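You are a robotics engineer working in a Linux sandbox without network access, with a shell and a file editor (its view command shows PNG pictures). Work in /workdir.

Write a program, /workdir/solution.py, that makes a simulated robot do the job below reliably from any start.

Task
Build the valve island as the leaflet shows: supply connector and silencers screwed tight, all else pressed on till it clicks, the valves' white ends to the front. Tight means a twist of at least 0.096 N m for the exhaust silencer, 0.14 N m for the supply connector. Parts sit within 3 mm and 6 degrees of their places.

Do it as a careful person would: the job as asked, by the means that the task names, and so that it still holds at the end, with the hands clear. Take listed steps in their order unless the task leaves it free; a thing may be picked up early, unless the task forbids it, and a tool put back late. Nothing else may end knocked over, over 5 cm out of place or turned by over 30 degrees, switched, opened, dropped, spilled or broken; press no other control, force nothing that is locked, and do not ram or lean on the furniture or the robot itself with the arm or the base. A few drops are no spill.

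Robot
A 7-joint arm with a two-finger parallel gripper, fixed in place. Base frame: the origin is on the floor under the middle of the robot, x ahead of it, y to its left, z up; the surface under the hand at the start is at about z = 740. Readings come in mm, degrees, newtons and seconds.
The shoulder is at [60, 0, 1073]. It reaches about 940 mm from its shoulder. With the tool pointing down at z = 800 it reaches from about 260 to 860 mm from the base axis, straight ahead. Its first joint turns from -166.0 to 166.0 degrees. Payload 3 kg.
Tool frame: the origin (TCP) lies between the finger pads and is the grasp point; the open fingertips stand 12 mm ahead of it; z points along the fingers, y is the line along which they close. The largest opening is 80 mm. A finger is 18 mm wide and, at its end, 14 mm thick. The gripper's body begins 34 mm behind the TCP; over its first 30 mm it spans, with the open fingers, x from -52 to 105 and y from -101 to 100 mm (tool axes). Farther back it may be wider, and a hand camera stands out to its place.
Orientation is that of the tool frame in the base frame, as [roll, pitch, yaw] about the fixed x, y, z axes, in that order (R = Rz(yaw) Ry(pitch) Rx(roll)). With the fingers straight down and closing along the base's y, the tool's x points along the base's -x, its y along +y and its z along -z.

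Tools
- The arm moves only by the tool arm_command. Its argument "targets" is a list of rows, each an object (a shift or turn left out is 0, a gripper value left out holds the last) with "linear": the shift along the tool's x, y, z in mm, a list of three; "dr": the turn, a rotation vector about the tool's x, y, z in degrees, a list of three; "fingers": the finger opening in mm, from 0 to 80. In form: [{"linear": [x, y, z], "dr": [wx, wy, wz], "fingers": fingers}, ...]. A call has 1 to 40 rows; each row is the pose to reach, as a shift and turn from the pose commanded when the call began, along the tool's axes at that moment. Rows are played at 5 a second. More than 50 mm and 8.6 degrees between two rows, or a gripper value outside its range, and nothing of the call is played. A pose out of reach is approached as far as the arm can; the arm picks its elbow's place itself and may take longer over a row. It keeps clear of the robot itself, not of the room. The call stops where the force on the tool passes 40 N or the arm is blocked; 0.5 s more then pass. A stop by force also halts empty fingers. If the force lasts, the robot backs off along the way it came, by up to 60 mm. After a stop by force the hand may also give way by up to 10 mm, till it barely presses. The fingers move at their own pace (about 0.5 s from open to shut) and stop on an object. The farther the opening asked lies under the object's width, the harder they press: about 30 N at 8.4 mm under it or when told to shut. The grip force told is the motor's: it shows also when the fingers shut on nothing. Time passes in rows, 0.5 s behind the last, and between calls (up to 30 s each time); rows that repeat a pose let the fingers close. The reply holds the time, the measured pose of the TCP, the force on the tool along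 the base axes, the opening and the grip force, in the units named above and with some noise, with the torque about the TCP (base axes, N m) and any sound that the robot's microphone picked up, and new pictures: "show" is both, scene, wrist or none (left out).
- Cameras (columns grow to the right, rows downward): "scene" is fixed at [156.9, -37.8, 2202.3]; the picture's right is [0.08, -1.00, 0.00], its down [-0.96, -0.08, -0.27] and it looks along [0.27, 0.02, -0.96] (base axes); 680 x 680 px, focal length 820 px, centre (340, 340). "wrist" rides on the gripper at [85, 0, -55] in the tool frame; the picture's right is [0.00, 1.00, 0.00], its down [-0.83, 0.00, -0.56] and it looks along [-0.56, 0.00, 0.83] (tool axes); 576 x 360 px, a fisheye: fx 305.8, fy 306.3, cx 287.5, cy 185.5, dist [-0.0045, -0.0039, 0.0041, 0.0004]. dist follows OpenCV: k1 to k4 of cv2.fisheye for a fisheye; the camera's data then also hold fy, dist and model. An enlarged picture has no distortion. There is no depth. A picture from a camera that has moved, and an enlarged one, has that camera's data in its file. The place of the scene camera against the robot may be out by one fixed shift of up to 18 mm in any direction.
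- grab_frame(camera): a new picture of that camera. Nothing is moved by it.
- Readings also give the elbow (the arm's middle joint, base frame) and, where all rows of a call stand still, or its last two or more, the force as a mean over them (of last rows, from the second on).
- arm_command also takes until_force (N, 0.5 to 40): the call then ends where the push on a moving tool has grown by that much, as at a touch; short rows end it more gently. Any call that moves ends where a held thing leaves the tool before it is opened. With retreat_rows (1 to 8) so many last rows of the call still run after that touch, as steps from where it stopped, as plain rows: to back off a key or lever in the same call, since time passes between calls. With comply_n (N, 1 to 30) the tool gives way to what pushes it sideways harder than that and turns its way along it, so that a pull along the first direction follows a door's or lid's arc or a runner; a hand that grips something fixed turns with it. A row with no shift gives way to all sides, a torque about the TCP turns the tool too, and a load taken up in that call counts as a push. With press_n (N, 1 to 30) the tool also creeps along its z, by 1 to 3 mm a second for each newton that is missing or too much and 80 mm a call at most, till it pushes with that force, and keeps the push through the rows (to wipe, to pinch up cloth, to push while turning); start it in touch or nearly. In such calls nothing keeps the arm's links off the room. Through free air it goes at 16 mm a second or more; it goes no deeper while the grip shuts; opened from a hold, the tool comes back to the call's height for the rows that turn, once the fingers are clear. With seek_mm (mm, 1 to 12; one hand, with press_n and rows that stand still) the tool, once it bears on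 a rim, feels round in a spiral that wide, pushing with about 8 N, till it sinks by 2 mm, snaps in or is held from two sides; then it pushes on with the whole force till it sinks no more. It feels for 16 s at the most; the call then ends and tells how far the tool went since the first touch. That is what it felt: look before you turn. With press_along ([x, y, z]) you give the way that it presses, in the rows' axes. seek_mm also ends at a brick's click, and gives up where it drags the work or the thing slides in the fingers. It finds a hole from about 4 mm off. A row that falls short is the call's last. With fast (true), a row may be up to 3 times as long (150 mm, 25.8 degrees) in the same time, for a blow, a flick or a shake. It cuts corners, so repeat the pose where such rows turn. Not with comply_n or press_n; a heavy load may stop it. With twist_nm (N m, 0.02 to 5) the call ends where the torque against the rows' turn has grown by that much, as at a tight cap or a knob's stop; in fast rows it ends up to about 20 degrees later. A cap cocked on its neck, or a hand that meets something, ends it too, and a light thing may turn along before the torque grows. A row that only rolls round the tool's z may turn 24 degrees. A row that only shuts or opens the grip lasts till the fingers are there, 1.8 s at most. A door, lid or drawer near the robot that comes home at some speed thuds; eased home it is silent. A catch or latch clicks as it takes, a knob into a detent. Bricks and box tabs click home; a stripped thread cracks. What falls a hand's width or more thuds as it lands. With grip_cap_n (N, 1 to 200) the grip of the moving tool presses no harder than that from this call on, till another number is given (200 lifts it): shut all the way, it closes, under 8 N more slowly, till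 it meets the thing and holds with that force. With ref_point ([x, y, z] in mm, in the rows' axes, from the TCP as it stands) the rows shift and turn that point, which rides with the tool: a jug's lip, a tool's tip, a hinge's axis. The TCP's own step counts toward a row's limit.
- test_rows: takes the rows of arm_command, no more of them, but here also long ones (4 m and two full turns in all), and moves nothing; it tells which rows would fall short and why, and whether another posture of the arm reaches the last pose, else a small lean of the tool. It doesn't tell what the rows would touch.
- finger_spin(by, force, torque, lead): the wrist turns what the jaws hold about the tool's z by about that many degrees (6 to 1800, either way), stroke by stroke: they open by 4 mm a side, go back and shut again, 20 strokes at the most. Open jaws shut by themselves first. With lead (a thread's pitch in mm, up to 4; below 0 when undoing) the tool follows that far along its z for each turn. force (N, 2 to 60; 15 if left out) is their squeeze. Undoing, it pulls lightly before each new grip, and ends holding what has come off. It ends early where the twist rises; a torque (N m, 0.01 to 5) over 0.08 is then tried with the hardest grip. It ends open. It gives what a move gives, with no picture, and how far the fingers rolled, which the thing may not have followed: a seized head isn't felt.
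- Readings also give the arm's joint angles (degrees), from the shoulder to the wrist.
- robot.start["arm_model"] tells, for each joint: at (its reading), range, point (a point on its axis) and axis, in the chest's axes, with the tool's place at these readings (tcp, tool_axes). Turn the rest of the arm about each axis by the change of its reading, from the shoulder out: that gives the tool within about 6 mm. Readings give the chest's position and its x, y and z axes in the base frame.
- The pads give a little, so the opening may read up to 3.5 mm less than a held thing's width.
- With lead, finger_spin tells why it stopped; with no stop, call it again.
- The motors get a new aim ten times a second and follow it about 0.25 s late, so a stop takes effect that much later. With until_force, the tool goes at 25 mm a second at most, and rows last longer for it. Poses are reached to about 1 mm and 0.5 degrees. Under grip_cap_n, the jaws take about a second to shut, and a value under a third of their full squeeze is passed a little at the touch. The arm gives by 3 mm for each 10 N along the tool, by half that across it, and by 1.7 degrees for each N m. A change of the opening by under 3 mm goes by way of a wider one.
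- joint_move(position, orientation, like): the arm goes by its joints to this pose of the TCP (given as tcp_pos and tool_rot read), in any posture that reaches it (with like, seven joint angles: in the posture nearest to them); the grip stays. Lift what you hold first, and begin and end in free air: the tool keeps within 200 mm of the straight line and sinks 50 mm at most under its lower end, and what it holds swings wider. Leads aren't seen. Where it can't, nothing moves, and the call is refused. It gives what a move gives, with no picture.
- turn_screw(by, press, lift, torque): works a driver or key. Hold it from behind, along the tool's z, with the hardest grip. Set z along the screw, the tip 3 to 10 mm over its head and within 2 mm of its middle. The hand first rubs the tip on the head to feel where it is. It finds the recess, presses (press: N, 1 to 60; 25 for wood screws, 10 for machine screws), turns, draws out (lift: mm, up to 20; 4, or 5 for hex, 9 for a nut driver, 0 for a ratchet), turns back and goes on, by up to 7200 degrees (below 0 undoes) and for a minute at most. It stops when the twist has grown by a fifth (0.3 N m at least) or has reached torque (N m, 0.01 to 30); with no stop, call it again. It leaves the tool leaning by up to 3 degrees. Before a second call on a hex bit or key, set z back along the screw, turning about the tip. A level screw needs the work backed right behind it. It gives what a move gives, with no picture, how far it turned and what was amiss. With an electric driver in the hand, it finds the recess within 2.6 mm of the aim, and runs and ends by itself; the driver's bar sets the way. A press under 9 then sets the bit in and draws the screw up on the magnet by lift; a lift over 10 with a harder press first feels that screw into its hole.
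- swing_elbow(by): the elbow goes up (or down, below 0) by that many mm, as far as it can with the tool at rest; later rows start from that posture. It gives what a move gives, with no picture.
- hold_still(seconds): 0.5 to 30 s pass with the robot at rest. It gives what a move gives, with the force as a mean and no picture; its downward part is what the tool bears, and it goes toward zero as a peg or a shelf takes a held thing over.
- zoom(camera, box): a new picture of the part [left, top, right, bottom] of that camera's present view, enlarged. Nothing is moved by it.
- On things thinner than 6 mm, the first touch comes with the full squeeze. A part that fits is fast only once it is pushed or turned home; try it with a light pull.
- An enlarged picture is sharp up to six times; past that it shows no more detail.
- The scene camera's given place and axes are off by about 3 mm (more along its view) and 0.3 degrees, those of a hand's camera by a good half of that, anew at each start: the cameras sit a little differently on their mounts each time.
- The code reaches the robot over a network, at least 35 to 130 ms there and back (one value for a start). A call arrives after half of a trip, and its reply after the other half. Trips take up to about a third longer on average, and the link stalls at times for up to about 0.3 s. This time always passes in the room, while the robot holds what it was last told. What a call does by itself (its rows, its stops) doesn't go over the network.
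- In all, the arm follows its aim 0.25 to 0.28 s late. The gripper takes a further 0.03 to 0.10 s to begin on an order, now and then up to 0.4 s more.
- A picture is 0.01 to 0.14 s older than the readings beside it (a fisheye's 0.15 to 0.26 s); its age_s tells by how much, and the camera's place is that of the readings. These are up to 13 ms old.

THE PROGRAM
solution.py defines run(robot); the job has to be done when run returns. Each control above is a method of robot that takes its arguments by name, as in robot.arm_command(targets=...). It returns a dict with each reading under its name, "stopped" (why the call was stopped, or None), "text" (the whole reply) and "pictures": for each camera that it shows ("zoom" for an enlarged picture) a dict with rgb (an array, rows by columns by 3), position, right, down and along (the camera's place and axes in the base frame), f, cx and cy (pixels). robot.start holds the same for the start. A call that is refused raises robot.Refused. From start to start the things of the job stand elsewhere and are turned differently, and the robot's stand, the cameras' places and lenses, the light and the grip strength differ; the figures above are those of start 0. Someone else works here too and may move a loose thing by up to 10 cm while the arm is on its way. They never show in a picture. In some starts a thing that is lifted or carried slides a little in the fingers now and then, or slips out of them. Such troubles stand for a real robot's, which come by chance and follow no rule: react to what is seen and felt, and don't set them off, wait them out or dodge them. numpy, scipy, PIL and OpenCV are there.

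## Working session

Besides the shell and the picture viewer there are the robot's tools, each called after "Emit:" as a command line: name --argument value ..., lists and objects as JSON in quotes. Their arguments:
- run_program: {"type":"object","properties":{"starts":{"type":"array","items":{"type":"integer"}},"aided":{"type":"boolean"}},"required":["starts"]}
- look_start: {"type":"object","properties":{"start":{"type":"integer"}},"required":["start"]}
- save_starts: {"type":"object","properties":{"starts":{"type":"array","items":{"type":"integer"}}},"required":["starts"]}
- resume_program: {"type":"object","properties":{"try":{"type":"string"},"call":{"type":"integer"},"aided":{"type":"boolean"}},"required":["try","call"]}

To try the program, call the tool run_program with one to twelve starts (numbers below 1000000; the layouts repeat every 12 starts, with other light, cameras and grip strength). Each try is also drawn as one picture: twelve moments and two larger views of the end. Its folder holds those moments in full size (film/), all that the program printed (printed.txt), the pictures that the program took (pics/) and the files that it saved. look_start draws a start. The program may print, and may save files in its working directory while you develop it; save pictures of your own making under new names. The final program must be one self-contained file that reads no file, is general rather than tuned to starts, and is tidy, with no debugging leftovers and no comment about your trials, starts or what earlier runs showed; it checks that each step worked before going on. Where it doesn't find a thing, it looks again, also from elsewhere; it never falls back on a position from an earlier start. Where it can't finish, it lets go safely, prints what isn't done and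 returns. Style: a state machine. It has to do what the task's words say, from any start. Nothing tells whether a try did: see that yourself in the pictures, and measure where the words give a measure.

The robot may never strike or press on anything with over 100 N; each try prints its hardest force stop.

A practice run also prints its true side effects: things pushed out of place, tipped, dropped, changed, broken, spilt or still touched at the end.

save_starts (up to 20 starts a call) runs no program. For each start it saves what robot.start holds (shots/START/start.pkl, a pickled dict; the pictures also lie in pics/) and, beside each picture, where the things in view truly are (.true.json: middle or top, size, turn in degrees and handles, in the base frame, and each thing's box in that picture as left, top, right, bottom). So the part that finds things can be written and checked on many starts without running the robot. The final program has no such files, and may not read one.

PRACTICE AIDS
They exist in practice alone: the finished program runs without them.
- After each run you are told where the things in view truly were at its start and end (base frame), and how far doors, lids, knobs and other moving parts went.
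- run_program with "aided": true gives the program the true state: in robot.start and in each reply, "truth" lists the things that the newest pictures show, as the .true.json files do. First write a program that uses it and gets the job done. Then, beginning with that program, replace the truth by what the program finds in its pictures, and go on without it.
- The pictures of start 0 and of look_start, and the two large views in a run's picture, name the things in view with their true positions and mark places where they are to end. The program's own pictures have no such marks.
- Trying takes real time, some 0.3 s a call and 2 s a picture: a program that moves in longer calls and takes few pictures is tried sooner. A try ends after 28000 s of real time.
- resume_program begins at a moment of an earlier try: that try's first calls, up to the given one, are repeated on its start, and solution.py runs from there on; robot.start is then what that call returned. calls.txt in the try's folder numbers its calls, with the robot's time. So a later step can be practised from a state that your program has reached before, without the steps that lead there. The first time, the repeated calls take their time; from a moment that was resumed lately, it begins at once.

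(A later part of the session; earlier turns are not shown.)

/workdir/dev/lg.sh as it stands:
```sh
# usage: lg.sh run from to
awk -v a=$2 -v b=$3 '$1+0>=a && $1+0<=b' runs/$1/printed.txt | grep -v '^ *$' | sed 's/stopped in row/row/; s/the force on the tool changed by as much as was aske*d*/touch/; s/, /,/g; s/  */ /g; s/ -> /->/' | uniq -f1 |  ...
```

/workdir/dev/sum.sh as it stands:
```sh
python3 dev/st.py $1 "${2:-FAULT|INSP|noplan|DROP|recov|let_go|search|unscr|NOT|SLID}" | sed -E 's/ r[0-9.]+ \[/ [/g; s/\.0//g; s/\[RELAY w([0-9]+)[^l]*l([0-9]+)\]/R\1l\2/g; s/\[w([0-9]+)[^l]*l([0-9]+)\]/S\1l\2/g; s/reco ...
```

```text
truly, at the start (base frame, mm): double valve middle [120.0, 667.0, 764.0], turned -18.0 degrees; single valve middle [80.0, 680.0, 761.0], turned 162.0 degrees; blanking cover middle [459.0, 609.0, 749.0], turned -2.0 degrees; single valve middle [248.0, 632.0, 761.0], turned -48.0 degrees; double valve middle [151.0, 639.0, 766.0], turned 166.0 degrees; solenoid coil middle [272.0, 802.0, 757.0], turned -170.0 degrees; hose fitting middle [525.0, 288.0, 755.0], turned 105.0 degrees; solenoid coil middle [431.0, 672.0, 757.0], turned -14.0 degrees; hose fitting middle [461.0, 290.0, 755.0], turned -108.0 degrees; solenoid coil middle [281.0, 462.0, 757.0], turned -74.0 degrees; hose fitting middle [525.0, 545.0, 755.0], turned -92.0 degrees; solenoid coil middle [394.0, 339.0, 757.0], turned 126.0 degrees; hose fitting middle [281.0, 334.0, 755.0], turned 47.0 degrees; exhaust silencer middle [634.0, 450.0, 762.0], turned -36.0 degrees; exhaust silencer middle [700.0, 291.0, 771.0], turned -47.0 degrees; supply connector middle [741.0, 247.0, 768.0], turned -47.0 degrees
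truly, at the end (base frame, mm): double valve middle [470.0, 430.0, 789.0], turned -45.0 degrees; single valve middle [445.0, 454.0, 786.0], turned -45.0 degrees; blanking cover middle [421.0, 478.0, 779.0], turned -45.0 degrees; single valve middle [397.0, 502.0, 786.0], turned -44.0 degrees; double valve middle [373.0, 526.0, 789.0], turned -45.0 degrees; solenoid coil middle [498.0, 458.0, 787.0], turned 135.0 degrees; hose fitting middle [441.0, 401.0, 776.0], turned 91.0 degrees; solenoid coil middle [402.0, 554.0, 787.0], turned -45.0 degrees; hose fitting middle [416.0, 425.0, 776.0], turned -123.0 degrees; solenoid coil middle [426.0, 530.0, 787.0], turned -46.0 degrees; hose fitting middle [368.0, 473.0, 776.0], turned -95.0 degrees; solenoid coil middle [474.0, 482.0, 787.0], turned 136.0 degrees; hose fitting middle [344.0, 497.0, 776.0], turned 16.0 degrees; exhaust silencer middle [529.0, 413.0, 784.0], turned -6.0 degrees; exhaust silencer middle [488.0, 372.0, 784.0], turned -6.0 degrees; supply connector middle [335.0, 564.0, 780.0], turned -13.0 degrees
, -207.1, -14.5] tilt 0 s0.79  loose 2
  1015 choose_grip -> pick (1.5s #110) cost 4.7 seated True w 14 open 30.0 rel 19.5 at [0.0, 0.0, 25.0] lean 0 roll 28/-1 reach 469/472
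  1024 feel_hold ->  (0.1s #112) held c[-0.58, 0.02, 10.28] r[-0.0, -0.0, -0.0] s1.00  gap 13.4
  1026 pick -> carry (0.1s #112) 
  1028 carry -> press (0.0s #112) 
  1028 follow_slide -> True (0.1s #113) same held c[-0.58, 0.02, 10.28] r[-0.0, -0.0, -0.0] s1.00  ownTilt 0 gap 13.4
  1034 line_up -> True (0.1s #113) off [-0.4, -0.33, 11.22] rot [-0.3, 0.3, 0.0] F [0.2, -0.3, 0.0] gap 13.4
  1037    > arm_ {'until_force': 12} |  | snap | p [440.1, 400.7, 786.1] F [-2.0, -2.5, 8.3] T [-0.04, 0.01, -0.05] gap 13.4 
  1037 sink ->  (0.0s #113) off [-0.05, 0.39, 0.02] rot [0.2, 0.3, 0.0] F [-2.0, -2.5, 8.3] gap 13.4
  1041 press -> confirm (0.1s #113) 
  1042 confirm -> next_step (0.1s #114) done True 
  1049 inspect -> next_step (0.9s #118) ++++++++++++++++
  1051 inspect ->  (0.1s #119) ++++++++++++++++
The valve island is built.



                                                                                                                                                                                                                                                                                                                                                                                                                                                                                                                                                                                                                                                                                                                                                                                                                                                                                                                                                                                                                                                                                                                                                                                                                                                                                                                                                                                                                                                        
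real 1475 sim 1051 done 16 tries [1, 1, 1, 2, 2, 3, 2, 2, 2, 2, 2, 2, 1, 1, 1, 1]

start 108: the program ran to its end; ended at 1093 s after 511 calls; force stops 0; side effects: none; picture: runs/019_start108/film.png
truly, at the start (base frame, mm): double valve middle [569.0, 340.0, 764.0], turned -90.0 degrees; single valve middle [569.0, 382.0, 761.0], turned 90.0 degrees; blanking cover middle [635.0, 501.0, 749.0], turned -101.0 degrees; single valve middle [569.0, 256.0, 761.0], turned -90.0 degrees; double valve middle [569.0, 298.0, 764.0], turned 90.0 degrees; solenoid coil middle [790.0, 355.0, 757.0], turned -60.0 degrees; hose fitting middle [735.0, -387.0, 755.0], turned 63.0 degrees; solenoid coil middle [514.0, 96.0, 757.0], turned 28.0 degrees; hose fitting middle [706.0, -323.0, 755.0], turned -131.0 degrees; solenoid coil middle [477.0, 160.0, 757.0], turned -6.0 degrees; hose fitting middle [736.0, -263.0, 755.0], turned -33.0 degrees; solenoid coil middle [484.0, -84.0, 757.0], turned -1.0 degrees; hose fitting middle [686.0, -31.0, 755.0], turned 142.0 degrees; exhaust silencer middle [555.0, -221.0, 771.0], turned -70.0 degrees; exhaust silencer middle [576.0, -277.0, 771.0], turned -70.0 degrees; supply connector middle [611.0, -486.0, 760.0], turned -3.0 degrees
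truly, at the end (base frame, mm): double valve middle [586.0, -78.0, 789.0], turned -90.0 degrees; single valve middle [586.0, -44.0, 786.0], turned -90.0 degrees; blanking cover middle [586.0, -10.0, 779.0], turned -90.0 degrees; single valve middle [586.0, 24.0, 786.0], turned -90.0 degrees; double valve middle [586.0, 58.0, 789.0], turned -90.0 degrees; solenoid coil middle [626.0, -78.0, 787.0], turned -89.0 degrees; hose fitting middle [545.0, -78.0, 776.0], turned 78.0 degrees; solenoid coil middle [626.0, 58.0, 787.0], turned -89.0 degrees; hose fitting middle [545.0, -44.0, 776.0], turned -130.0 degrees; solenoid coil middle [626.0, -44.0, 787.0], turned -89.0 degrees; hose fitting middle [545.0, 24.0, 776.0], turned -34.0 degrees; solenoid coil middle [626.0, 24.0, 787.0], turned -89.0 degrees; hose fitting middle [545.0, 58.0, 776.0], turned 141.0 degrees; exhaust silencer middle [616.0, -132.0, 784.0], turned -56.0 degrees; exhaust silencer middle [558.0, -132.0, 784.0], turned -53.0 degrees; supply connector middle [586.0, 112.0, 780.0], turned 67.0 degrees
 [149.1, -376.7, -14.5] tilt 0 s0.81  loose 1
  1054 choose_grip -> pick (1.2s #109) cost 7.7 seated True w 14 open 30.0 rel 19.5 at [0.0, 0.0, 25.0] lean 10 roll 15/9 reach 667/382
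  1063 feel_hold ->  (0.1s #111) held c[0.89, -0.0, 10.28] r[0.0, 0.3, -0.0] s1.00  gap 12.8
  1065 pick -> carry (0.2s #111) 
  1069 carry -> press (0.0s #111) 
  1069 follow_slide -> True (0.1s #112) same held c[0.89, -0.0, 10.28] r[0.0, 0.3, -0.0] s1.00  ownTilt 0 gap 12.8
  1075 line_up -> True (0.1s #112) off [-0.51, 0.27, 11.62] rot [-0.1, 0.1, 0.1] F [-0.2, 0.3, 0.0] gap 12.8
  1079    > arm_ {'until_force': 12} |  | snap | p [544.5, -78.0, 786.1] F [-1.2, 3.2, 8.8] T [0.02, -0.01, -0.01] gap 12.8 
  1079 sink ->  (0.0s #112) off [0.44, 0.37, -0.07] rot [-0.1, 0.0, 0.1] F [-1.2, 3.2, 8.8] gap 12.8
  1083 press -> confirm (0.1s #112) 
  1084 confirm -> next_step (0.1s #113) done True 
  1091 inspect -> next_step (0.6s #117) ++++++++++++++++
  1093 inspect ->  (0.1s #118) ++++++++++++++++
The valve island is built.



                                                                                                                                                                                                                                                                                                                                                                                                                                                                                                                                                                                                                                                                                                                                                                                                                                                                                                                                                                                                                                                                                                                                                                                                                                                                                                                                                                                                                                                        
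real 1474 sim 1093 done 16 tries [1, 1, 1, 2, 2, 2, 2, 2, 3, 2, 2, 2, 1, 1, 1, 1]

start 109: the program ran to its end; ended at 1152 s after 539 calls; force stops 0; side effects: none; picture: runs/019_start109/film.png
truly, at the start (base frame, mm): double valve middle [608.0, 427.0, 764.0], turned -89.0 degrees; single valve middle [589.0, 484.0, 763.0], turned 148.0 degrees; blanking cover middle [457.0, 296.0, 749.0], turned 47.0 degrees; single valve middle [621.0, 310.0, 761.0], turned -98.0 degrees; double valve middle [609.0, 385.0, 764.0], turned 91.0 degrees; solenoid coil middle [715.0, 169.0, 757.0], turned 63.0 degrees; hose fitting middle [501.0, -111.0, 755.0], turned 112.0 degrees; solenoid coil middle [347.0, 58.0, 757.0], turned -118.0 degrees; hose fitting middle [498.0, 46.0, 755.0], turned -146.0 degrees; solenoid coil middle [327.0, 291.0, 757.0], turned 36.0 degrees; hose fitting middle [512.0, -176.0, 755.0], turned 109.0 degrees; solenoid coil middle [705.0, 83.0, 757.0], turned -127.0 degrees; hose fitting middle [602.0, -397.0, 755.0], turned -48.0 degrees; exhaust silencer middle [598.0, -120.0, 767.0], turned 142.0 degrees; exhaust silencer middle [613.0, -248.0, 771.0], turned -90.0 degrees; supply connector middle [613.0, -308.0, 768.0], turned -90.0 degrees
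truly, at the end (base frame, mm): double valve middle [586.0, -28.0, 789.0], turned -90.0 degrees; single valve middle [586.0, 6.0, 786.0], turned -90.0 degrees; blanking cover middle [586.0, 40.0, 779.0], turned -90.0 degrees; single valve middle [586.0, 74.0, 786.0], turned -90.0 degrees; double valve middle [586.0, 108.0, 789.0], turned -90.0 degrees; solenoid coil middle [626.0, 74.0, 787.0], turned 90.0 degrees; hose fitting middle [545.0, 74.0, 776.0], turned 113.0 degrees; solenoid coil middle [626.0, 6.0, 787.0], turned -90.0 degrees; hose fitting middle [545.0, 108.0, 776.0], turned -162.0 degrees; solenoid coil middle [626.0, -28.0, 787.0], turned -89.0 degrees; hose fitting middle [545.0, 6.0, 776.0], turned 107.0 degrees; solenoid coil middle [626.0, 108.0, 787.0], turned 90.0 degrees; hose fitting middle [545.0, -28.0, 776.0], turned -33.0 degrees; exhaust silencer middle [616.0, -82.0, 784.0], turned 59.0 degrees; exhaust silencer middle [558.0, -82.0, 784.0], turned 130.0 degrees; supply connector middle [586.0, 162.0, 780.0], turned -1.0 degrees
 [15.6, -437.4, -14.5] tilt 0 s0.73  loose 1
  1112 choose_grip -> pick (1.3s #118) cost 4.6 seated True w 14 open 30.0 rel 19.5 at [0.0, 0.0, 25.0] lean 0 roll 22/3 reach 593/406
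  1121 feel_hold ->  (0.1s #120) held c[-0.35, -0.01, 9.85] r[0.0, 0.3, -0.0] s1.00  gap 12.9
  1122 pick -> carry (0.2s #120) 
  1128 carry -> press (0.0s #120) 
  1128 follow_slide -> True (0.1s #121) same held c[-0.35, -0.01, 9.85] r[0.0, 0.3, -0.0] s1.00  ownTilt 0 gap 12.9
  1133 line_up -> True (0.1s #121) off [-0.18, -0.48, 11.56] rot [-0.0, -0.0, -0.0] F [0.0, 0.3, -0.6] gap 12.9
  1136    > arm_ {'until_force': 12} |  | snap | p [545.4, -28.1, 785.1] F [1.3, 2.4, 7.3] T [0.01, -0.01, 0.0] gap 12.9 
  1136 sink ->  (0.0s #121) off [0.71, 0.12, -0.44] rot [-0.0, -0.2, 0.1] F [1.3, 2.4, 7.3] gap 12.9
  1140 press -> confirm (0.1s #121) 
  1142 confirm -> next_step (0.1s #122) done True 
  1149 inspect -> next_step (0.6s #126) ++++++++++++++++
  1152 inspect ->  (0.1s #127) ++++++++++++++++
The valve island is built.



                                                                                                                                                                                                                                                                                                                                                                                                                                                                                                                                                                                                                                                                                                                                                                                                                                                                                                                                                                                                                                                                                                                                                                                                                                                                                                                                                                                                                                                        
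real 1630 sim 1152 done 16 tries [1, 1, 1, 3, 2, 2, 2, 2, 3, 2, 2, 2, 1, 1, 1, 1]

start 110: the program ran to its end; ended at 1055 s after 499 calls; force stops 0; side effects: none; picture: runs/019_start110/film.png
truly, at the start (base frame, mm): double valve middle [226.0, 767.0, 764.0], turned 168.0 degrees; single valve middle [60.0, 772.0, 756.0], turned -81.0 degrees; blanking cover middle [387.0, 633.0, 749.0], turned -35.0 degrees; single valve middle [301.0, 680.0, 761.0], turned -47.0 degrees; double valve middle [273.0, 711.0, 764.0], turned 133.0 degrees; solenoid coil middle [149.0, 704.0, 757.0], turned 133.0 degrees; hose fitting middle [572.0, 211.0, 755.0], turned 98.0 degrees; solenoid coil middle [218.0, 608.0, 757.0], turned -55.0 degrees; hose fitting middle [785.0, 339.0, 755.0], turned -100.0 degrees; solenoid coil middle [510.0, 578.0, 757.0], turned -28.0 degrees; hose fitting middle [668.0, 435.0, 755.0], turned -164.0 degrees; solenoid coil middle [414.0, 364.0, 757.0], turned 142.0 degrees; hose fitting middle [849.0, 257.0, 755.0], turned 56.0 degrees; exhaust silencer middle [672.0, 336.0, 771.0], turned -45.0 degrees; exhaust silencer middle [715.0, 293.0, 771.0], turned -45.0 degrees; supply connector middle [757.0, 251.0, 768.0], turned -45.0 degrees
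truly, at the end (base frame, mm): double valve middle [540.0, 430.0, 789.0], turned -45.0 degrees; single valve middle [516.0, 454.0, 786.0], turned -45.0 degrees; blanking cover middle [492.0, 478.0, 779.0], turned -45.0 degrees; single valve middle [468.0, 502.0, 786.0], turned -45.0 degrees; double valve middle [444.0, 526.0, 789.0], turned -45.0 degrees; solenoid coil middle [569.0, 458.0, 787.0], turned 135.0 degrees; hose fitting middle [439.0, 473.0, 776.0], turned 98.0 degrees; solenoid coil middle [544.0, 482.0, 787.0], turned -45.0 degrees; hose fitting middle [487.0, 425.0, 776.0], turned -87.0 degrees; solenoid coil middle [472.0, 554.0, 787.0], turned -45.0 degrees; hose fitting middle [415.0, 497.0, 776.0], turned -164.0 degrees; solenoid coil middle [496.0, 530.0, 787.0], turned 135.0 degrees; hose fitting middle [511.0, 401.0, 776.0], turned 84.0 degrees; exhaust silencer middle [600.0, 413.0, 784.0], turned -41.0 degrees; exhaust silencer middle [559.0, 372.0, 784.0], turned -44.0 degrees; supply connector middle [406.0, 564.0, 780.0], turned -12.0 degrees
4 open 30.0 rel 19.5 at [0.0, 0.0, 28.0] lean 20 roll -1/3 reach 690/466
  1024 feel_hold ->  (0.1s #108) held c[3.87, 0.02, 11.72] r[-0.0, 0.2, 0.0] s1.00  gap 12.7
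  1026 pick -> carry (0.2s #108) 
  1030 carry -> press (0.0s #108) 
  1030 follow_slide -> True (0.1s #109) same held c[3.87, 0.02, 11.72] r[-0.0, 0.2, 0.0] s1.00  ownTilt 0 gap 12.7
  1036 line_up -> True (0.1s #109) off [-0.16, -0.29, 12.47] rot [0.1, -0.0, 0.1] F [0.0, 0.0, 0.3] gap 12.7
  1040    > arm_ {'until_force': 12} | stopped in row 15: the force on the tool changed by as much as was asked; the commanded pose now lies on the r | snap | p [510.6, 400.1, 787.9] F [-0.1, 0.0, 1.5] T [0.0, -0.02, 0.0] gap 12.9 
  1040 sink ->  (0.0s #109) off [-0.46, -0.08, -0.03] rot [0.1, -0.1, 0.1] F [-0.1, 0.0, 1.5] gap 12.9
  1042 press -> confirm (0.1s #109) 
  1044 confirm -> next_step (0.1s #110) done True 
  1052 inspect -> next_step (0.5s #114) ++++++++++++++++
  1055 inspect ->  (0.1s #115) ++++++++++++++++
The valve island is built.



                                                                                                                                                                                                                                                                                                                                                                                                                                                                                                                                                                                                                                                                                                                                                                                                                                                                                                                                                                                                                                                                                                                                                                                                                                                                                                                                                                                                                                                        
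real 1455 sim 1055 done 16 tries [1, 1, 1, 2, 2, 2, 2, 2, 2, 2, 2, 2, 1, 1, 1, 1]

start 111: the program ran to its end; ended at 1178 s after 555 calls; force stops 0; side effects: none; picture: runs/019_start111/film.png
truly, at the start (base frame, mm): double valve middle [249.0, 706.0, 764.0], turned -45.0 degrees; single valve middle [208.0, 746.0, 761.0], turned 135.0 degrees; blanking cover middle [289.0, 483.0, 749.0], turned 145.0 degrees; single valve middle [308.0, 647.0, 761.0], turned -45.0 degrees; double valve middle [279.0, 677.0, 764.0], turned 135.0 degrees; solenoid coil middle [604.0, 608.0, 757.0], turned 34.0 degrees; hose fitting middle [639.0, 182.0, 755.0], turned 75.0 degrees; solenoid coil middle [532.0, 651.0, 757.0], turned -174.0 degrees; hose fitting middle [770.0, 333.0, 755.0], turned -156.0 degrees; solenoid coil middle [355.0, 334.0, 757.0], turned -61.0 degrees; hose fitting middle [434.0, 373.0, 755.0], turned 31.0 degrees; solenoid coil middle [464.0, 627.0, 757.0], turned 24.0 degrees; hose fitting middle [775.0, 58.0, 755.0], turned -59.0 degrees; exhaust silencer middle [708.0, 301.0, 771.0], turned -45.0 degrees; exhaust silencer middle [750.0, 258.0, 771.0], turned -45.0 degrees; supply connector middle [793.0, 216.0, 768.0], turned -45.0 degrees
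truly, at the end (base frame, mm): double valve middle [576.0, 395.0, 789.0], turned -45.0 degrees; single valve middle [552.0, 419.0, 786.0], turned -45.0 degrees; blanking cover middle [528.0, 443.0, 779.0], turned -45.0 degrees; single valve middle [503.0, 467.0, 786.0], turned -45.0 degrees; double valve middle [479.0, 491.0, 789.0], turned -45.0 degrees; solenoid coil middle [532.0, 495.0, 787.0], turned -45.0 degrees; hose fitting middle [474.0, 438.0, 776.0], turned 77.0 degrees; solenoid coil middle [580.0, 447.0, 787.0], turned 136.0 degrees; hose fitting middle [523.0, 390.0, 776.0], turned -159.0 degrees; solenoid coil middle [604.0, 423.0, 787.0], turned -45.0 degrees; hose fitting middle [450.0, 462.0, 776.0], turned 15.0 degrees; solenoid coil middle [508.0, 519.0, 787.0], turned -45.0 degrees; hose fitting middle [547.0, 366.0, 776.0], turned -42.0 degrees; exhaust silencer middle [635.0, 378.0, 784.0], turned -165.0 degrees; exhaust silencer middle [594.0, 337.0, 784.0], turned -39.0 degrees; supply connector middle [441.0, 529.0, 780.0], turned 46.0 degrees
 F [-0.7, -0.1, 0.5] T [0.03, -0.01, -0.01] gap 0.0 
  1151 feel_top -> next_step (0.0s #114) 
  1151 next_step -> feel_top (0.0s #114) === hose fitting station 4 try 2 J[16.0, 36.0, 23.0, 104.0, -19.0, 44.0, -86.0]
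  1160    > arm_ {'until_force': 12} | stopped in row 10: the force on the tool changed by as much as was asked; the commanded pose now lies on the r | snap | p [523.8, 389.3, 803.3] F [-1.5, 0.1, 0.9] T [-0.01, 0.01, -0.01] gap 0.0 
  1161 feel_top -> next_step (0.0s #114) 
  1161 next_step -> feel_top (0.0s #114) === hose fitting station 5 try 2 J[32.0, 29.0, 8.0, 115.0, -6.0, 36.0, -0.0]
  1168    > arm_ {'until_force': 12} | stopped in row 11: the force on the tool changed by as much as was asked; the commanded pose now lies on the r |  | p [546.1, 365.5, 803.3] F [-0.1, -0.2, 0.9] T [-0.01, 0.01, 0.04] gap 0.0 
  1169 feel_top -> next_step (0.0s #114) 
  1176 inspect -> next_step (0.6s #118) ++++++++++++++++
  1178 inspect ->  (0.1s #119) ++++++++++++++++
The valve island is built.



                                                                                                                                                                                                                                                                                                                                                                                                                                                                                                                                                                                                                                                                                                                                                                                                                                                                                                                                                                                                                                                                                                                                                                                                                                                                                                                                                                                                                                                        
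real 1625 sim 1178 done 16 tries [1, 1, 1, 2, 3, 3, 3, 3, 3, 3, 2, 2, 1, 1, 2, 2]
```

```bash
cd /workdir; sh dev/sum.sh 019; echo; for r in runs/019_*; do echo $r $(grep -c 'pop' $r/printed.txt) $(grep -E "===|pop" $r/printed.txt | grep -B1 pop | grep === | awk '{print $8 $10}' | tr '\n' ' '); done; ls dev
```

```text
019_start100|
019_start101|cove3 S18l0 SLID570|sin2 S48l0 SLID602|dou5 S48l0 SLID702 seek+|coil5 S18l0 SLID881 POP892 ^sin4 ^dou5 ^coil4! ^coil5|fitt1 S14l0 SLID949
019_start102|
019_start103|silet S18l0 SLID488|dou1 S48l0 SLID784|coil1 S18l0 SLID852|coil4 S18l0 lost srch|INSPECT +++++++N++++++++ ^dou5
019_start104|cove3 R18l0 S18l0 lost srch|coil4 S18l0 srch|coil4 S18l0 SLID1112
019_start105|
019_start106|dou1 S48l0 lost srch|coil2 S18l20 SLID800 POP812 ^cove3 ^sin2 ^dou1 ^coil1! ^coil2!
019_start107|coil5 S18l20 POP870 NOTSEEN ^sin4 ^dou5 ^coil4! ^coil5
019_start108|coil5 S18l20 POP905 NOTSEEN ^sin4 ^dou5 ^coil4! ^coil5
019_start109|cove3 S18l0 lost srch
019_start110|
019_start111|coil1 S18l0 SLID746 seek+|
runs/019_start100 2 solenoidstation solenoidstation
runs/019_start101 3 solenoidstation solenoidstation hosestation
runs/019_start102 2 solenoidstation solenoidstation
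runs/019_start103 3 solenoidstation solenoidstation hosestation
runs/019_start104 3 solenoidstation solenoidstation hosestation
runs/019_start105 4 solenoidstation solenoidstation hosestation hosestation
runs/019_start106 2 solenoidstation solenoidstation
runs/019_start107 2 solenoidstation solenoidstation
runs/019_start108 2 solenoidstation solenoidstation
runs/019_start109 2 solenoidstation solenoidstation
runs/019_start110 3 solenoidstation solenoidstation
runs/019_start111 4 solenoidstation solenoidstation solenoidstation hosestation
an1.py
base.py
c1.py
c10.py
c11.py
c12.py
c2.py
c3.py
c4.py
c5.py
c6.py
c7.py
c8.py
c9.py
cal.pkl
cal1.py
cal2.py
cal4.pkl
dbg.py
e1.py
e10.py
e2.py
e3.py
e4.py
e5.py
e6.py
e7.py
e8.py
e9.py
ed.py
h0.py
h1.py
h2.py
h3.py
h4.py
h5.py
h6.py
h7.py
h8.py
lg.sh
lib0.py
m1.py
mk.sh
mont.py
n1.py
ov.py
rooms.pkl
src
src_bak1
st.py
sum.sh
w1.py
```

```bash
cd /workdir; sh dev/lg.sh 019_start111 1095 1172 200; grep -h "pop" runs/019_start100/printed.txt | cut -c1-200
```

```text
 1097 press->confirm (0.1s #107) 
 1098 confirm->next_step (0.1s #108) done True 
 1098 next_step->examine (0.0s #108) === hose fitting station 5 try 1 J[35.0,29.0,4.0,122.0,-4.0,18.0,-2.0]
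 1104 examine->choose_grip (0.3s #110) [-96.8,-446.4,-14.5] tilt 0 s0.88 loose 1
 1104 choose_grip->pick (1.3s #110) cost 4.6 seated True w 14 open 30.0 rel 19.5 at [0.0,0.0,25.0] lean 0 roll 24/8 reach 637/527
 1113 feel_hold->(0.1s #112) held c[-0.39,-0.0,9.23] r[0.0,0.1,-0.0] s1.00 gap 13.0
 1114 pick->carry (0.2s #112) 
 1119 carry->press (0.0s #112) 
 1119 follow_slide->True (0.1s #113) same held c[-0.39,-0.0,9.23] r[0.0,0.1,-0.0] s1.00 ownTilt 0 gap 13.0
 1124 line_up->True (0.1s #113) off [-0.11,0.2,12.58] rot [0.1,-0.2,0.1] F [0.0,-0.2,-0.2] gap 12.9
 1128 > arm_ {'until_force': 12} | | snap | p [547.0,365.5,784.5] F [-4.8,-0.8,8.3] T [-0.01,0.01,0.02] gap 13.0 
 1128 sink->(0.0s #113) off [0.74,-0.08,-0.52] rot [0.1,-0.2,0.2] F [-4.8,-0.8,8.3] gap 13.0
 1130 > arm_ {} | | pop | p [546.9,365.5,784.4] F [0.5,0.2,0.6] T [0.02,0.02,0.01] gap 19.5 
 1132 press->confirm (0.1s #113) 
 1133 confirm->next_step (0.1s #114) done True 
 1133 next_step->feel_top (0.0s #114) === single valve station 4 try 3 J[31.0,32.0,6.0,114.0,-5.0,34.0,-5.0]
 1142 > arm_ {'until_force': 12} | row 10: touch; the commanded pose now lies on the r | | p [552.6,419.4,814.3] F [-0.2,-0.8,1.1] T [0.02,0.01,-0.05] gap 0.0 
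 1143 feel_top->next_step (0.0s #114) 
 1143 next_step->feel_top (0.0s #114) === double valve station 5 try 3 J[19.0,36.0,23.0,105.0,-19.0,43.0,-83.0]
 1150 > arm_ {'until_force': 12} | row 11: touch; the commanded pose now lies on the r | | p [575.7,393.3,820.2] F [-0.7,-0.1,0.5] T [0.03,-0.01,-0.01] gap 0.0 
 1151 feel_top->next_step (0.0s #114) 
 1151 next_step->feel_top (0.0s #114) === hose fitting station 4 try 2 J[16.0,36.0,23.0,104.0,-19.0,44.0,-86.0]
 1160 > arm_ {'until_force': 12} | row 10: touch; the commanded pose now lies on the r | snap | p [523.8,389.3,803.3] F [-1.5,0.1,0.9] T [-0.01,0.01,-0.01] gap 0.0 
 1161 feel_top->next_step (0.0s #114) 
 1161 next_step->feel_top (0.0s #114) === hose fitting station 5 try 2 J[32.0,29.0,8.0,115.0,-6.0,36.0,-0.0]
 1168 > arm_ {'until_force': 12} | row 11: touch; the commanded pose now lies on the r | | p [546.1,365.5,803.3] F [-0.1,-0.2,0.9] T [-0.01,0.01,0.04] gap 0.0 
 1169 feel_top->next_step (0.0s #114) 
   822    > arm_ {} |  | pop | p [625.8, 24.4, 802.7] F [0.6, 0.6, 1.3] T [-0.03, -0.02, -0.01] gap 19.3 
   937    > arm_ {} |  | pop | p [626.2, -78.2, 802.5] F [0.3, 0.5, -0.1] T [-0.03, -0.01, 0.03] gap 19.9 
```

```bash
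cd /workdir; for f in dev/e[5-9].py; do echo "## $f"; head -c 1500 $f; done; ls runs | sed 's/_start.*//' | uniq -c | tr '\n' ' '; grep -h -B3 "pop" runs/019_start10[0258]/printed.txt | grep -E "sink|pop" | cut -c1-170
```

```text
## dev/e5.py
import pickle, time
def run(robot):
    arm = Arm(robot); shots=[]; t0=time.time()
    mount=[MOUNT]
    def look(point, radius, tag):
        rep = robot.zoom(camera='wrist', box=zoom_box(arm.pose, point, radius))
        shots.append(dict(tag=tag, pic=rep['pictures']['zoom'], tool=arm.pose.copy(), gap=arm.gap, truth=rep.get('truth')))
        return View(rep['pictures']['zoom'], arm.pose, arm.gap, mount[0])
    def aim(point, heading, lean, dist, off=0):
        t = tool_at((0,0,0), heading, lean); c = t @ MOUNT @ turn(x=off)
        return placed(t, point - c[:3,2]*dist - c[:3,3])
    def ahead(): return moved(arm.pose@MOUNT,[0,0,200])
    sc = robot.start['pictures']['scene']
    guess = sc['position'] + sc['along']*(770-sc['position'][2])/sc['along'][2]
    az = bearing(guess-SHOULDER)
    arm.move(tool_at(moved(shift(*SHOULDER)@turn(z=az),[440,0,-60]), az, 10))
    v = look(ahead(), 1000, 'find')
    M = spot_manifold(v, 770)
    print('guess', guess.round(), 'az', round(az), 'M', None if M is None else (M[:3,3].round(1), round(bearing(M[:3,0]),1)))
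    yaw = bearing(M[:3,0]); views=[]
    for h, lean in ((0,20),(80,0),(0,-15),(-80,0)):
        arm.move(aim(M[:3,3], yaw+h, lean, 200)); views.append(look(M[:3,3], 95, 'cal'))
    mount[0], M, miss = calibrate(views, M)
    d=inv(MOUNT)@mount[0]
    print('M', M[:3,3].round(2), round(bearing(M[:3,0]),2), 'mount', d[:3,3].round(2), rotvec(d).round(2), 'miss', round(miss,3))
    for x,y in ((-130,-390),(-130,-130),(-130,130)## dev/e6.py

def run(robot):
    arm = Arm(robot)
    am=robot.start['arm_model']; print(am)
    for P,h,l in (((700,0,780),0,0),((900,0,780),0,0),((600,0,780),-130,0),((330,0,780),0,50),((700,0,780),0,50),((850,0,780),0,-50),((450,0,780),0,-50),((750,0,780),90,50),((400,0,780),90,-50),((600,0,780),180,50),((600,0,780),180,-50)):
        T=tool_at(P,h,l); ps=between(arm.pose,T,200,30)
        r=robot.test_rows(targets=arm.rows(ps))
        print(P,h,l,len(ps),{k:v for k,v in r.items() if k!='pictures'})
## dev/e7.py

def run(robot):
    arm = Arm(robot); M = shift(562.94, 407.0, 770.1) @ turn(z=45.15); H = 45.15
    f = lambda a, n=1: np.round(np.asarray(a, float), n).tolist()
    inM = lambda: f(moved(inv(M), arm.point), 2)
    def go(p, h, fingers=None):
        up = placed(arm.pose, [*arm.point[:2], 770 + 90]); t = tool_at(moved(M, p), H + h)
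        arm.move(up); arm.move(placed(t, [*t[:2, 3], 770 + 90]), fingers=fingers); arm.move(t, 15); arm.move(t)
    def still(n=6):
        r = arm.note(robot.arm_command(targets=[dict(linear=[0, 0, 0])] * n)); return r
    # A: press tests
    for name, x, y, top, h in [('coil%d' % n, 44, STATIONS[n - 1], 34.7, 90) for n in (1, 2, 4, 5)] + [('fit%d' % n, -43, STATIONS[n - 1], 21, 0) for n in (1, 2)] + \
            [('valve%d' % n, 0, STATIONS[n - 1], t, 90) for n, t in ((1, 38), (2, 32), (4, 32), (5, 38))]:
        go([x, y, top + 12 + 6], h, 0); arm.heard = ''
        arm.move(shift(z=-14) @ arm.pose, 1.2, until_force=14)
        print(name, 'heard', arm.heard, 'at', inM(), 'F', f(arm.force), arm.stopped[:40])
    # B: finger profile against the manifold's front face
    for gap in (0, 20):
        for d in (1.5, 3, 5, 7, 9, 11, 13, 15, 18, 22, 26):
            if gap and d not in (5, 13): continue
            if d == 1.5 or gap: go([-90, -50, 12 - d], 90, gap)
            t = tool_at(moved(M, [-79 - gap / 2 - 0.4 * d, -50, 12 - d]), H + 90)
            arm.move(t, 5); arm.move(t, 5)
            arm.move(tool_at(moved(M, [-55 - gap / 2, -50, 1## dev/e8.py

def run(robot):
    j = Job(_Robot(robot)); _S['job'] = j
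    pick = lambda kind, n: next(s for s in j.steps if s.kind is kind and s.place.endswith(str(n)))
    j.steps = [pick(COIL, n) for n in (1, 2, 4, 5)] + [pick(FITTING, 1), pick(FITTING, 2)]
    try:
        j.run(); arm = j.arm; M = j.room.manifold; H = bearing(M[:3, 0]); R = j.robot
        for a, b in ((40, 40), (40, 41), (41, 45), (45, 0), (0, 2), (2, 0)):
            arm.grip(a, 3); t = R.hold_still(seconds=0.5)['time_s']; r = R.arm_command(targets=[dict(fingers=b)]); _log('GRIP', a, b, round(r['time_s'] - t, 2), r['finger_gap'])
        j.step = Step(COVER, 'x', (0, 0, 0)); j.thing = next(t for t in j.room.loose if t.kind is COVER)
        for n in range(3):
            j.examine()
            picks = list(grips(j.thing, False)); around = j.room.obstacles(j.thing.centre, j.thing)
            for g in picks:
                c, g.opening = stance(j.thing.pose @ g.hold, g.width, (16, 11, 7), around, 1.5); g.cost += c
            if n:
                c = j.thing.centre; yaw = bearing(j.thing.pose[:3, 0]) + 90
                yaw = min((yaw, yaw + 180), key=lambda y: abs(wrap(y - bearing(c - SHOULDER) - 30)))
                t = tool_at([*c[:2], j.room.table + 17], yaw, 45); j.travel(shift(z=40) @ t, 64); j.lower(t, (15, 0), 6); arm.grip(0, 3); j.rise(60)
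                t2 = tool_at([*c[:2], j.room.table + 80], yaw, -25); arm.move(t2); arm.move(placed(t2, [*c[:2], j.room.table + 10]), 3, until_force=3)
             ## dev/e9.py

def run(robot):
    import random
    j = Job(_Robot(robot)); _S['job'] = j; R = j.robot; arm = j.arm
    j.steps = [Step(COIL, f'station {n}', (40, STATIONS[n - 1], 0)) for n in (1, 2, 4, 5)]
    COIL.faces = COIL.faces[:1]; Job.TRIES = 4
    def rows(*f, **o):
        t = _S['t']; r = arm.note(R.arm_command(targets=[dict(fingers=x) for x in f], **o)); return round(_S['t'] - t, 2), r['finger_gap'], r['grasp_force'], r.get('heard', '')
    V = dict(
        ramp=lambda: [rows(9.5, 12.7, 15.9, 19.1, 19.1)],
        two=lambda: [rows(15.8, 15.8), rows(19.0, 19.0)],
        wide=lambda: [rows(arm.gap + 3.3, arm.gap + 3.3)],
        jump=lambda: [rows(0, 19.1, 19.1)],
        moving=lambda: [(arm.play([shift(z=0.1*k)@arm.pose for k in (1,2,3)], 19.1), arm.gap, arm.heard[-3:])],
        fine=lambda: [rows(*np.arange(9, 19.1, 0.5).tolist())],
        twowide=lambda: [rows(15.8, 15.8), rows(20.7, 20.7)])
    random.seed(str(robot.start['tcp_pos']) + str(robot.start['wrist_force']))
    def release():
        if arm.force[2] > 2: j.rise(0.2 * arm.force[2])
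        if j.plan.seated and j.plan.release < 21:
            names = list(V); random.shuffle(names); arm.heard = ''
            for n in names:
                out = V[n](); _log('VAR', n, out, _off(j))
                if 'pop' in str(out): break
                if n != names[-1]:
                    out = rows(0, 0, 0, grip_cap_n=200)
                    if 'pop' in str(out): _log('VAR regrip', out); rows(20.5); break
        el      1 002       1 003       1 004       1 005       1 006       2 007      12 008       1 009       2 010       1 011       2 012       3 013      12 014       6 015       8 016      12 017      12 018      12 019    820 sink ->  (0.0s #77) off [0.39, -0.07, 0.11] rot [-0.1, -0.2, -0.0] F [-3.6, -0.9, 10.7] gap 17.3
   822    > arm_ {} |  | pop | p [625.8, 24.4, 802.7] F [0.6, 0.6, 1.3] T [-0.03, -0.02, -0.01] gap 19.3 
   936 sink ->  (0.0s #89) off [-0.14, -0.18, -0.71] rot [0.0, -0.3, 0.3] F [0.4, 0.2, -0.6] gap 17.1
   937    > arm_ {} |  | pop | p [626.2, -78.2, 802.5] F [0.3, 0.5, -0.1] T [-0.03, -0.01, 0.03] gap 19.9 
   802 sink ->  (0.0s #77) off [-0.78, -0.44, 0.12] rot [-0.3, -0.0, 0.4] F [-3.0, -5.3, 2.5] gap 17.3
   804    > arm_ {} |  | pop | p [460.8, 495.2, 802.9] F [0.7, 0.1, -0.9] T [-0.03, 0.02, 0.02] gap 19.7 
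   917 sink ->  (0.0s #89) off [0.46, -0.46, 0.29] rot [-0.0, 0.1, -0.2] F [-2.5, -2.3, 8.6] gap 17.3
   920    > arm_ {} |  | pop | p [533.5, 422.5, 802.8] F [0.0, -0.1, 0.5] T [-0.02, 0.01, 0.02] gap 19.2 
   799 sink ->  (0.0s #80) off [-1.02, -0.05, 0.18] rot [-0.3, 0.3, 0.2] F [-3.0, -4.6, 8.9] gap 17.6
   801    > arm_ {} |  | pop | p [566.7, 459.5, 805.2] F [-0.1, 0.6, -0.2] T [0.05, -0.03, -0.07] gap 19.1 
   910 sink ->  (0.0s #92) off [0.14, -0.06, 0.25] rot [-0.0, 0.2, -0.1] F [-3.7, -0.9, 9.8] gap 17.6
   912    > arm_ {} |  | pop | p [639.9, 387.8, 802.4] F [-0.6, 0.1, 0.1] T [-0.01, -0.03, 0.01] gap 19.9 
  1022 sink ->  (0.0s #104) off [-0.32, -0.05, 0.07] rot [-0.1, -0.2, 0.1] F [-3.1, -3.1, 8.9] gap 12.9
  1025    > arm_ {} |  | pop | p [509.9, 402.4, 784.5] F [0.5, 0.2, -0.6] T [-0.01, 0.0, -0.02] gap 19.2 
  1136 sink ->  (0.0s #116) off [-0.11, -0.13, -0.18] rot [-0.2, -0.1, 0.0] F [0.3, -0.6, 1.1] gap 13.2
  1137    > arm_ {} |  | pop | p [582.7, 330.5, 784.8] F [0.0, -0.2, -0.8] T [-0.03, -0.03, 0.01] gap 15.2 
   790 sink ->  (0.0s #76) off [-0.29, 0.3, 0.24] rot [-0.0, -0.1, 0.3] F [1.1, 1.4, 1.6] gap 17.0
   791    > arm_ {} |  | pop | p [625.5, 23.9, 808.2] F [0.5, 0.0, 0.1] T [0.01, 0.02, 0.0] gap 20.1 
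   904 sink ->  (0.0s #88) off [-0.61, 0.17, -0.18] rot [-0.1, 0.1, 0.4] F [-0.2, 0.6, 0.5] gap 17.1
   905    > arm_ {} |  | pop | p [624.8, -78.6, 805.3] F [-0.6, -1.2, 0.0] T [-0.01, -0.03, -0.01] gap 19.6 
```

```bash
cd /workdir; grep -l VAR runs/*/printed.txt | tr '\n' ' '; grep -h "VAR" runs/*/printed.txt | cut -c1-175 | sed 's/  */ /g' | head -40; grep -h -i "profile\|^d \|depth" runs/01[0-3]*/printed.txt | head -20; tail -c 700 dev/e7.py
```

```text
runs/015_start49/printed.txt runs/016_start49/printed.txt runs/016_start50/printed.txt runs/016_start53/printed.txt runs/016_start59/printed.txt runs/016_start61/printed.txt runs/016_start62/printed.txt runs/016_start65/printed.txt runs/016_start71/printed.txt  119 VAR tiny [(2.3, 17.9, 0.5, 'pop')] off [-0.51, -0.03, 1.17] rot [0.3, 0.6, 0.1] F [0.2, -0.8, 0.9] gap 17.9
 122 VAR twowide [(1.4, 17.5, 9.7, ''), (1.0, 20.7, 0.0, 'pop')] off [0.31, 0.14, -0.2] rot [-0.1, 0.1, -0.2] F [-0.2, -1.1, 0.4] gap 20.7
 211 VAR jump [(1.6, 19.2, 0.1, 'pop')] off [-0.22, -0.1, -1.16] rot [-0.2, -0.1, 0.3] F [0.8, -0.2, 1.1] gap 19.2
 147 VAR jump [(1.8, 19.3, 0.0, 'pop')] off [-0.41, -0.11, -0.46] rot [0.2, 0.0, -0.3] F [0.4, -0.6, 0.5] gap 19.3
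 244 VAR two [(1.5, 17.6, 9.8, ''), (1.6, 18.6, 0.0, 'pop')] off [0.48, 0.25, 0.13] rot [0.1, -0.1, -0.2] F [0.5, -0.5, 0.4] gap 18.6
 148 VAR fine [(6.1, 19.1, 0.0, 'pop')] off [1.1, 0.29, 0.09] rot [-0.0, 0.1, 0.2] F [0.1, -0.1, 0.2] gap 19.1
 236 VAR moving [(True, 18.7, 'pop')] off [0.34, 0.01, 0.05] rot [-0.0, 0.0, 0.0] F [0.0, -0.7, -0.1] gap 18.7
 114 VAR jump [(1.7, 19.6, 0.1, 'pop')] off [0.14, -0.5, 0.1] rot [0.1, 0.1, 0.4] F [0.5, -0.6, 0.4] gap 19.6
 120 VAR two [(1.0, 17.8, 7.1, ''), (1.0, 19.4, 0.1, 'pop')] off [-0.2, -0.23, -0.36] rot [-0.2, -0.1, 0.0] F [-0.2, -0.8, 0.5] gap 19.4
 208 VAR moving [(True, 19.2, 'pop')] off [0.41, -0.16, -2.44] rot [-0.1, 0.1, 0.2] F [0.3, 0.1, 0.1] gap 19.2
 136 VAR jump [(1.3, 19.2, 0.0, 'pop')] off [-0.08, -0.05, -2.74] rot [-0.1, 0.1, -0.0] F [0.3, -0.8, 2.0] gap 19.2
 224 VAR two [(1.4, 17.9, 8.7, ''), (1.5, 18.5, 0.0, 'pop')] off [0.26, 0.01, -0.65] rot [0.2, -0.0, -0.0] F [0.3, -0.6, 1.0] gap 18.5
 121 VAR jump [(1.7, 18.9, 1.5, 'pop')] off [-0.27, 0.58, -0.06] rot [0.1, -0.1, 0.0] F [1.1, -2.1, 0.8] gap 18.9
 209 VAR ramp [(2.2, 19.1, 0.1, 'pop')] off [-0.05, 0.33, -0.22] rot [-0.0, -0.1, -0.2] F [-0.1, -0.5, 0.3] gap 19.1
 118 VAR ramp [(2.0, 19.6, 0.1, 'pop')] off [-0.08, -0.14, 0.81] rot [-0.2, 0.1, -0.1] F [0.3, -1.0, 0.4] gap 19.6
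 204 VAR jump [(1.6, 19.3, 0.1, 'pop')] off [-0.64, -1.29, -3.15] rot [-0.0, -0.1, -0.1] F [0.3, -0.2, 2.2] gap 19.3
), ('valve4', [0, -34, 36], 18, 0)):
        go(p, h, w + 3); arm.grip(0, 4); base = arm.pose.copy(); out = []; arm.heard = ''
        for z in (1, 2, 3, 4, 5, 6, 8):
            arm.move(shift(z=z) @ base); still(4); out.append((z, round(arm.point[2] - base[2, 3], 1), round(arm.force[2], 1), arm.heard)); arm.heard = ''
        print(name, 'pull', out)
        arm.move(shift(z=-4) @ base, 1.2, until_force=12); print('   back', arm.heard, f(arm.force), inM())
        arm.move(shift(z=0.3 * max(0, arm.force[2])) @ arm.pose); arm.heard = ''; arm.grip(w + 3, 3); print('   open', arm.heard, f(arm.force))
    r = robot.hold_still(seconds=1); print(r['text']); print(list(r))
    go([0, 0, 100], 0)
```

```bash
cd /workdir; grep -h -A2 " pull " runs/*/printed.txt | cut -c1-260 | head; grep -l " pull " runs/*/printed.txt; grep -h -B14 " pull " runs/*/printed.txt | head -16 | cut -c1-120; cat dev/e9.py | tail -8
```

```text
coil4 pull [(1, np.float64(1.1), np.float64(-0.0), ''), (2, np.float64(1.1), np.float64(0.0), ''), (3, np.float64(3.5), np.float64(-0.1), ''), (4, np.float64(3.5), np.float64(0.1), ''), (5, np.float64(4.9), np.float64(0.0), ''), (6, np.float64(5.9), np.float64
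   back  [0.0, -0.2, -0.1] [40.12, -34.8, 33.1]
   open  [0.1, -0.1, -0.0]
valve4 pull [(1, np.float64(2.0), np.float64(0.2), ''), (2, np.float64(2.0), np.float64(-0.2), ''), (3, np.float64(2.0), np.float64(-0.1), ''), (4, np.float64(4.4), np.float64(-0.2), ''), (5, np.float64(5.7), np.float64(0.1), ''), (6, np.float64(5.6), np.float
   back  [0.4, -0.9, 0.0] [0.17, -34.2, 32.0]
   open  [-0.1, -0.1, 0.0]
runs/011_start33/printed.txt
probe gap 0.0 d 5 [-69.32, -50.42, 7.1] F [-3.6, 0.2, 1.1]
probe gap 0.0 d 7 [-69.31, -49.71, 5.2] F [-3.0, -0.2, -0.4]
probe gap 0.0 d 9 [-69.46, -50.84, 3.7] F [-3.5, 0.3, 0.8]
probe gap 0.0 d 11 [-69.17, -49.57, 1.5] F [-4.2, -0.0, 1.5]
probe gap 0.0 d 13 [-69.39, -50.63, -0.5] F [-3.1, 0.4, 2.1]
probe gap 0.0 d 15 [-69.25, -50.63, -3.2] F [-4.0, 0.2, 1.1]
probe gap 0.0 d 18 [-71.29, -49.42, -7.7] F [-2.5, 1.1, 1.0]
probe gap 0.0 d 22 [-72.43, -50.27, -9.4] F [-3.1, 0.6, 1.0]
probe gap 0.0 d 26 [-74.83, -50.83, -13.6] F [-2.9, -1.1, 2.6]
probe gap 19.8 d 5 [-80.34, -49.68, 5.9] F [-2.7, -0.5, 0.5]
probe gap 19.7 d 13 [-80.28, -50.6, -1.1] F [-2.1, 0.0, 0.6]
silencer rear gap 0.1 [(np.float64(0.0), 0.003), (np.float64(-0.5), 0.002), (np.float64(-1.0), -0.008), (np.float64(-1.5
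silencer front gap 0.0 [(np.float64(-0.0), -0.01), (np.float64(0.5), -0.018), (np.float64(1.0), -0.008), (np.float64(1.5
connector gap 22.8 [(np.float64(0.0), 0.147), (np.float64(-0.7), 0.142), (np.float64(-0.9), 0.213), (np.float64(-1.3), -
coil4 pull [(1, np.float64(1.1), np.float64(-0.0), ''), (2, np.float64(1.1), np.float64(0.0), ''), (3, np.float64(3.5), 
   back  [0.0, -0.2, -0.1] [40.12, -34.8, 33.1]
        else:
            arm.grip(j.plan.release, 3)
        j.held = None; j.rise(35, grip_cap_n=200)
    j.release = release
    try:
        j.run()
    finally:
        print('\n' * 3 + ' ' * 1400)
```

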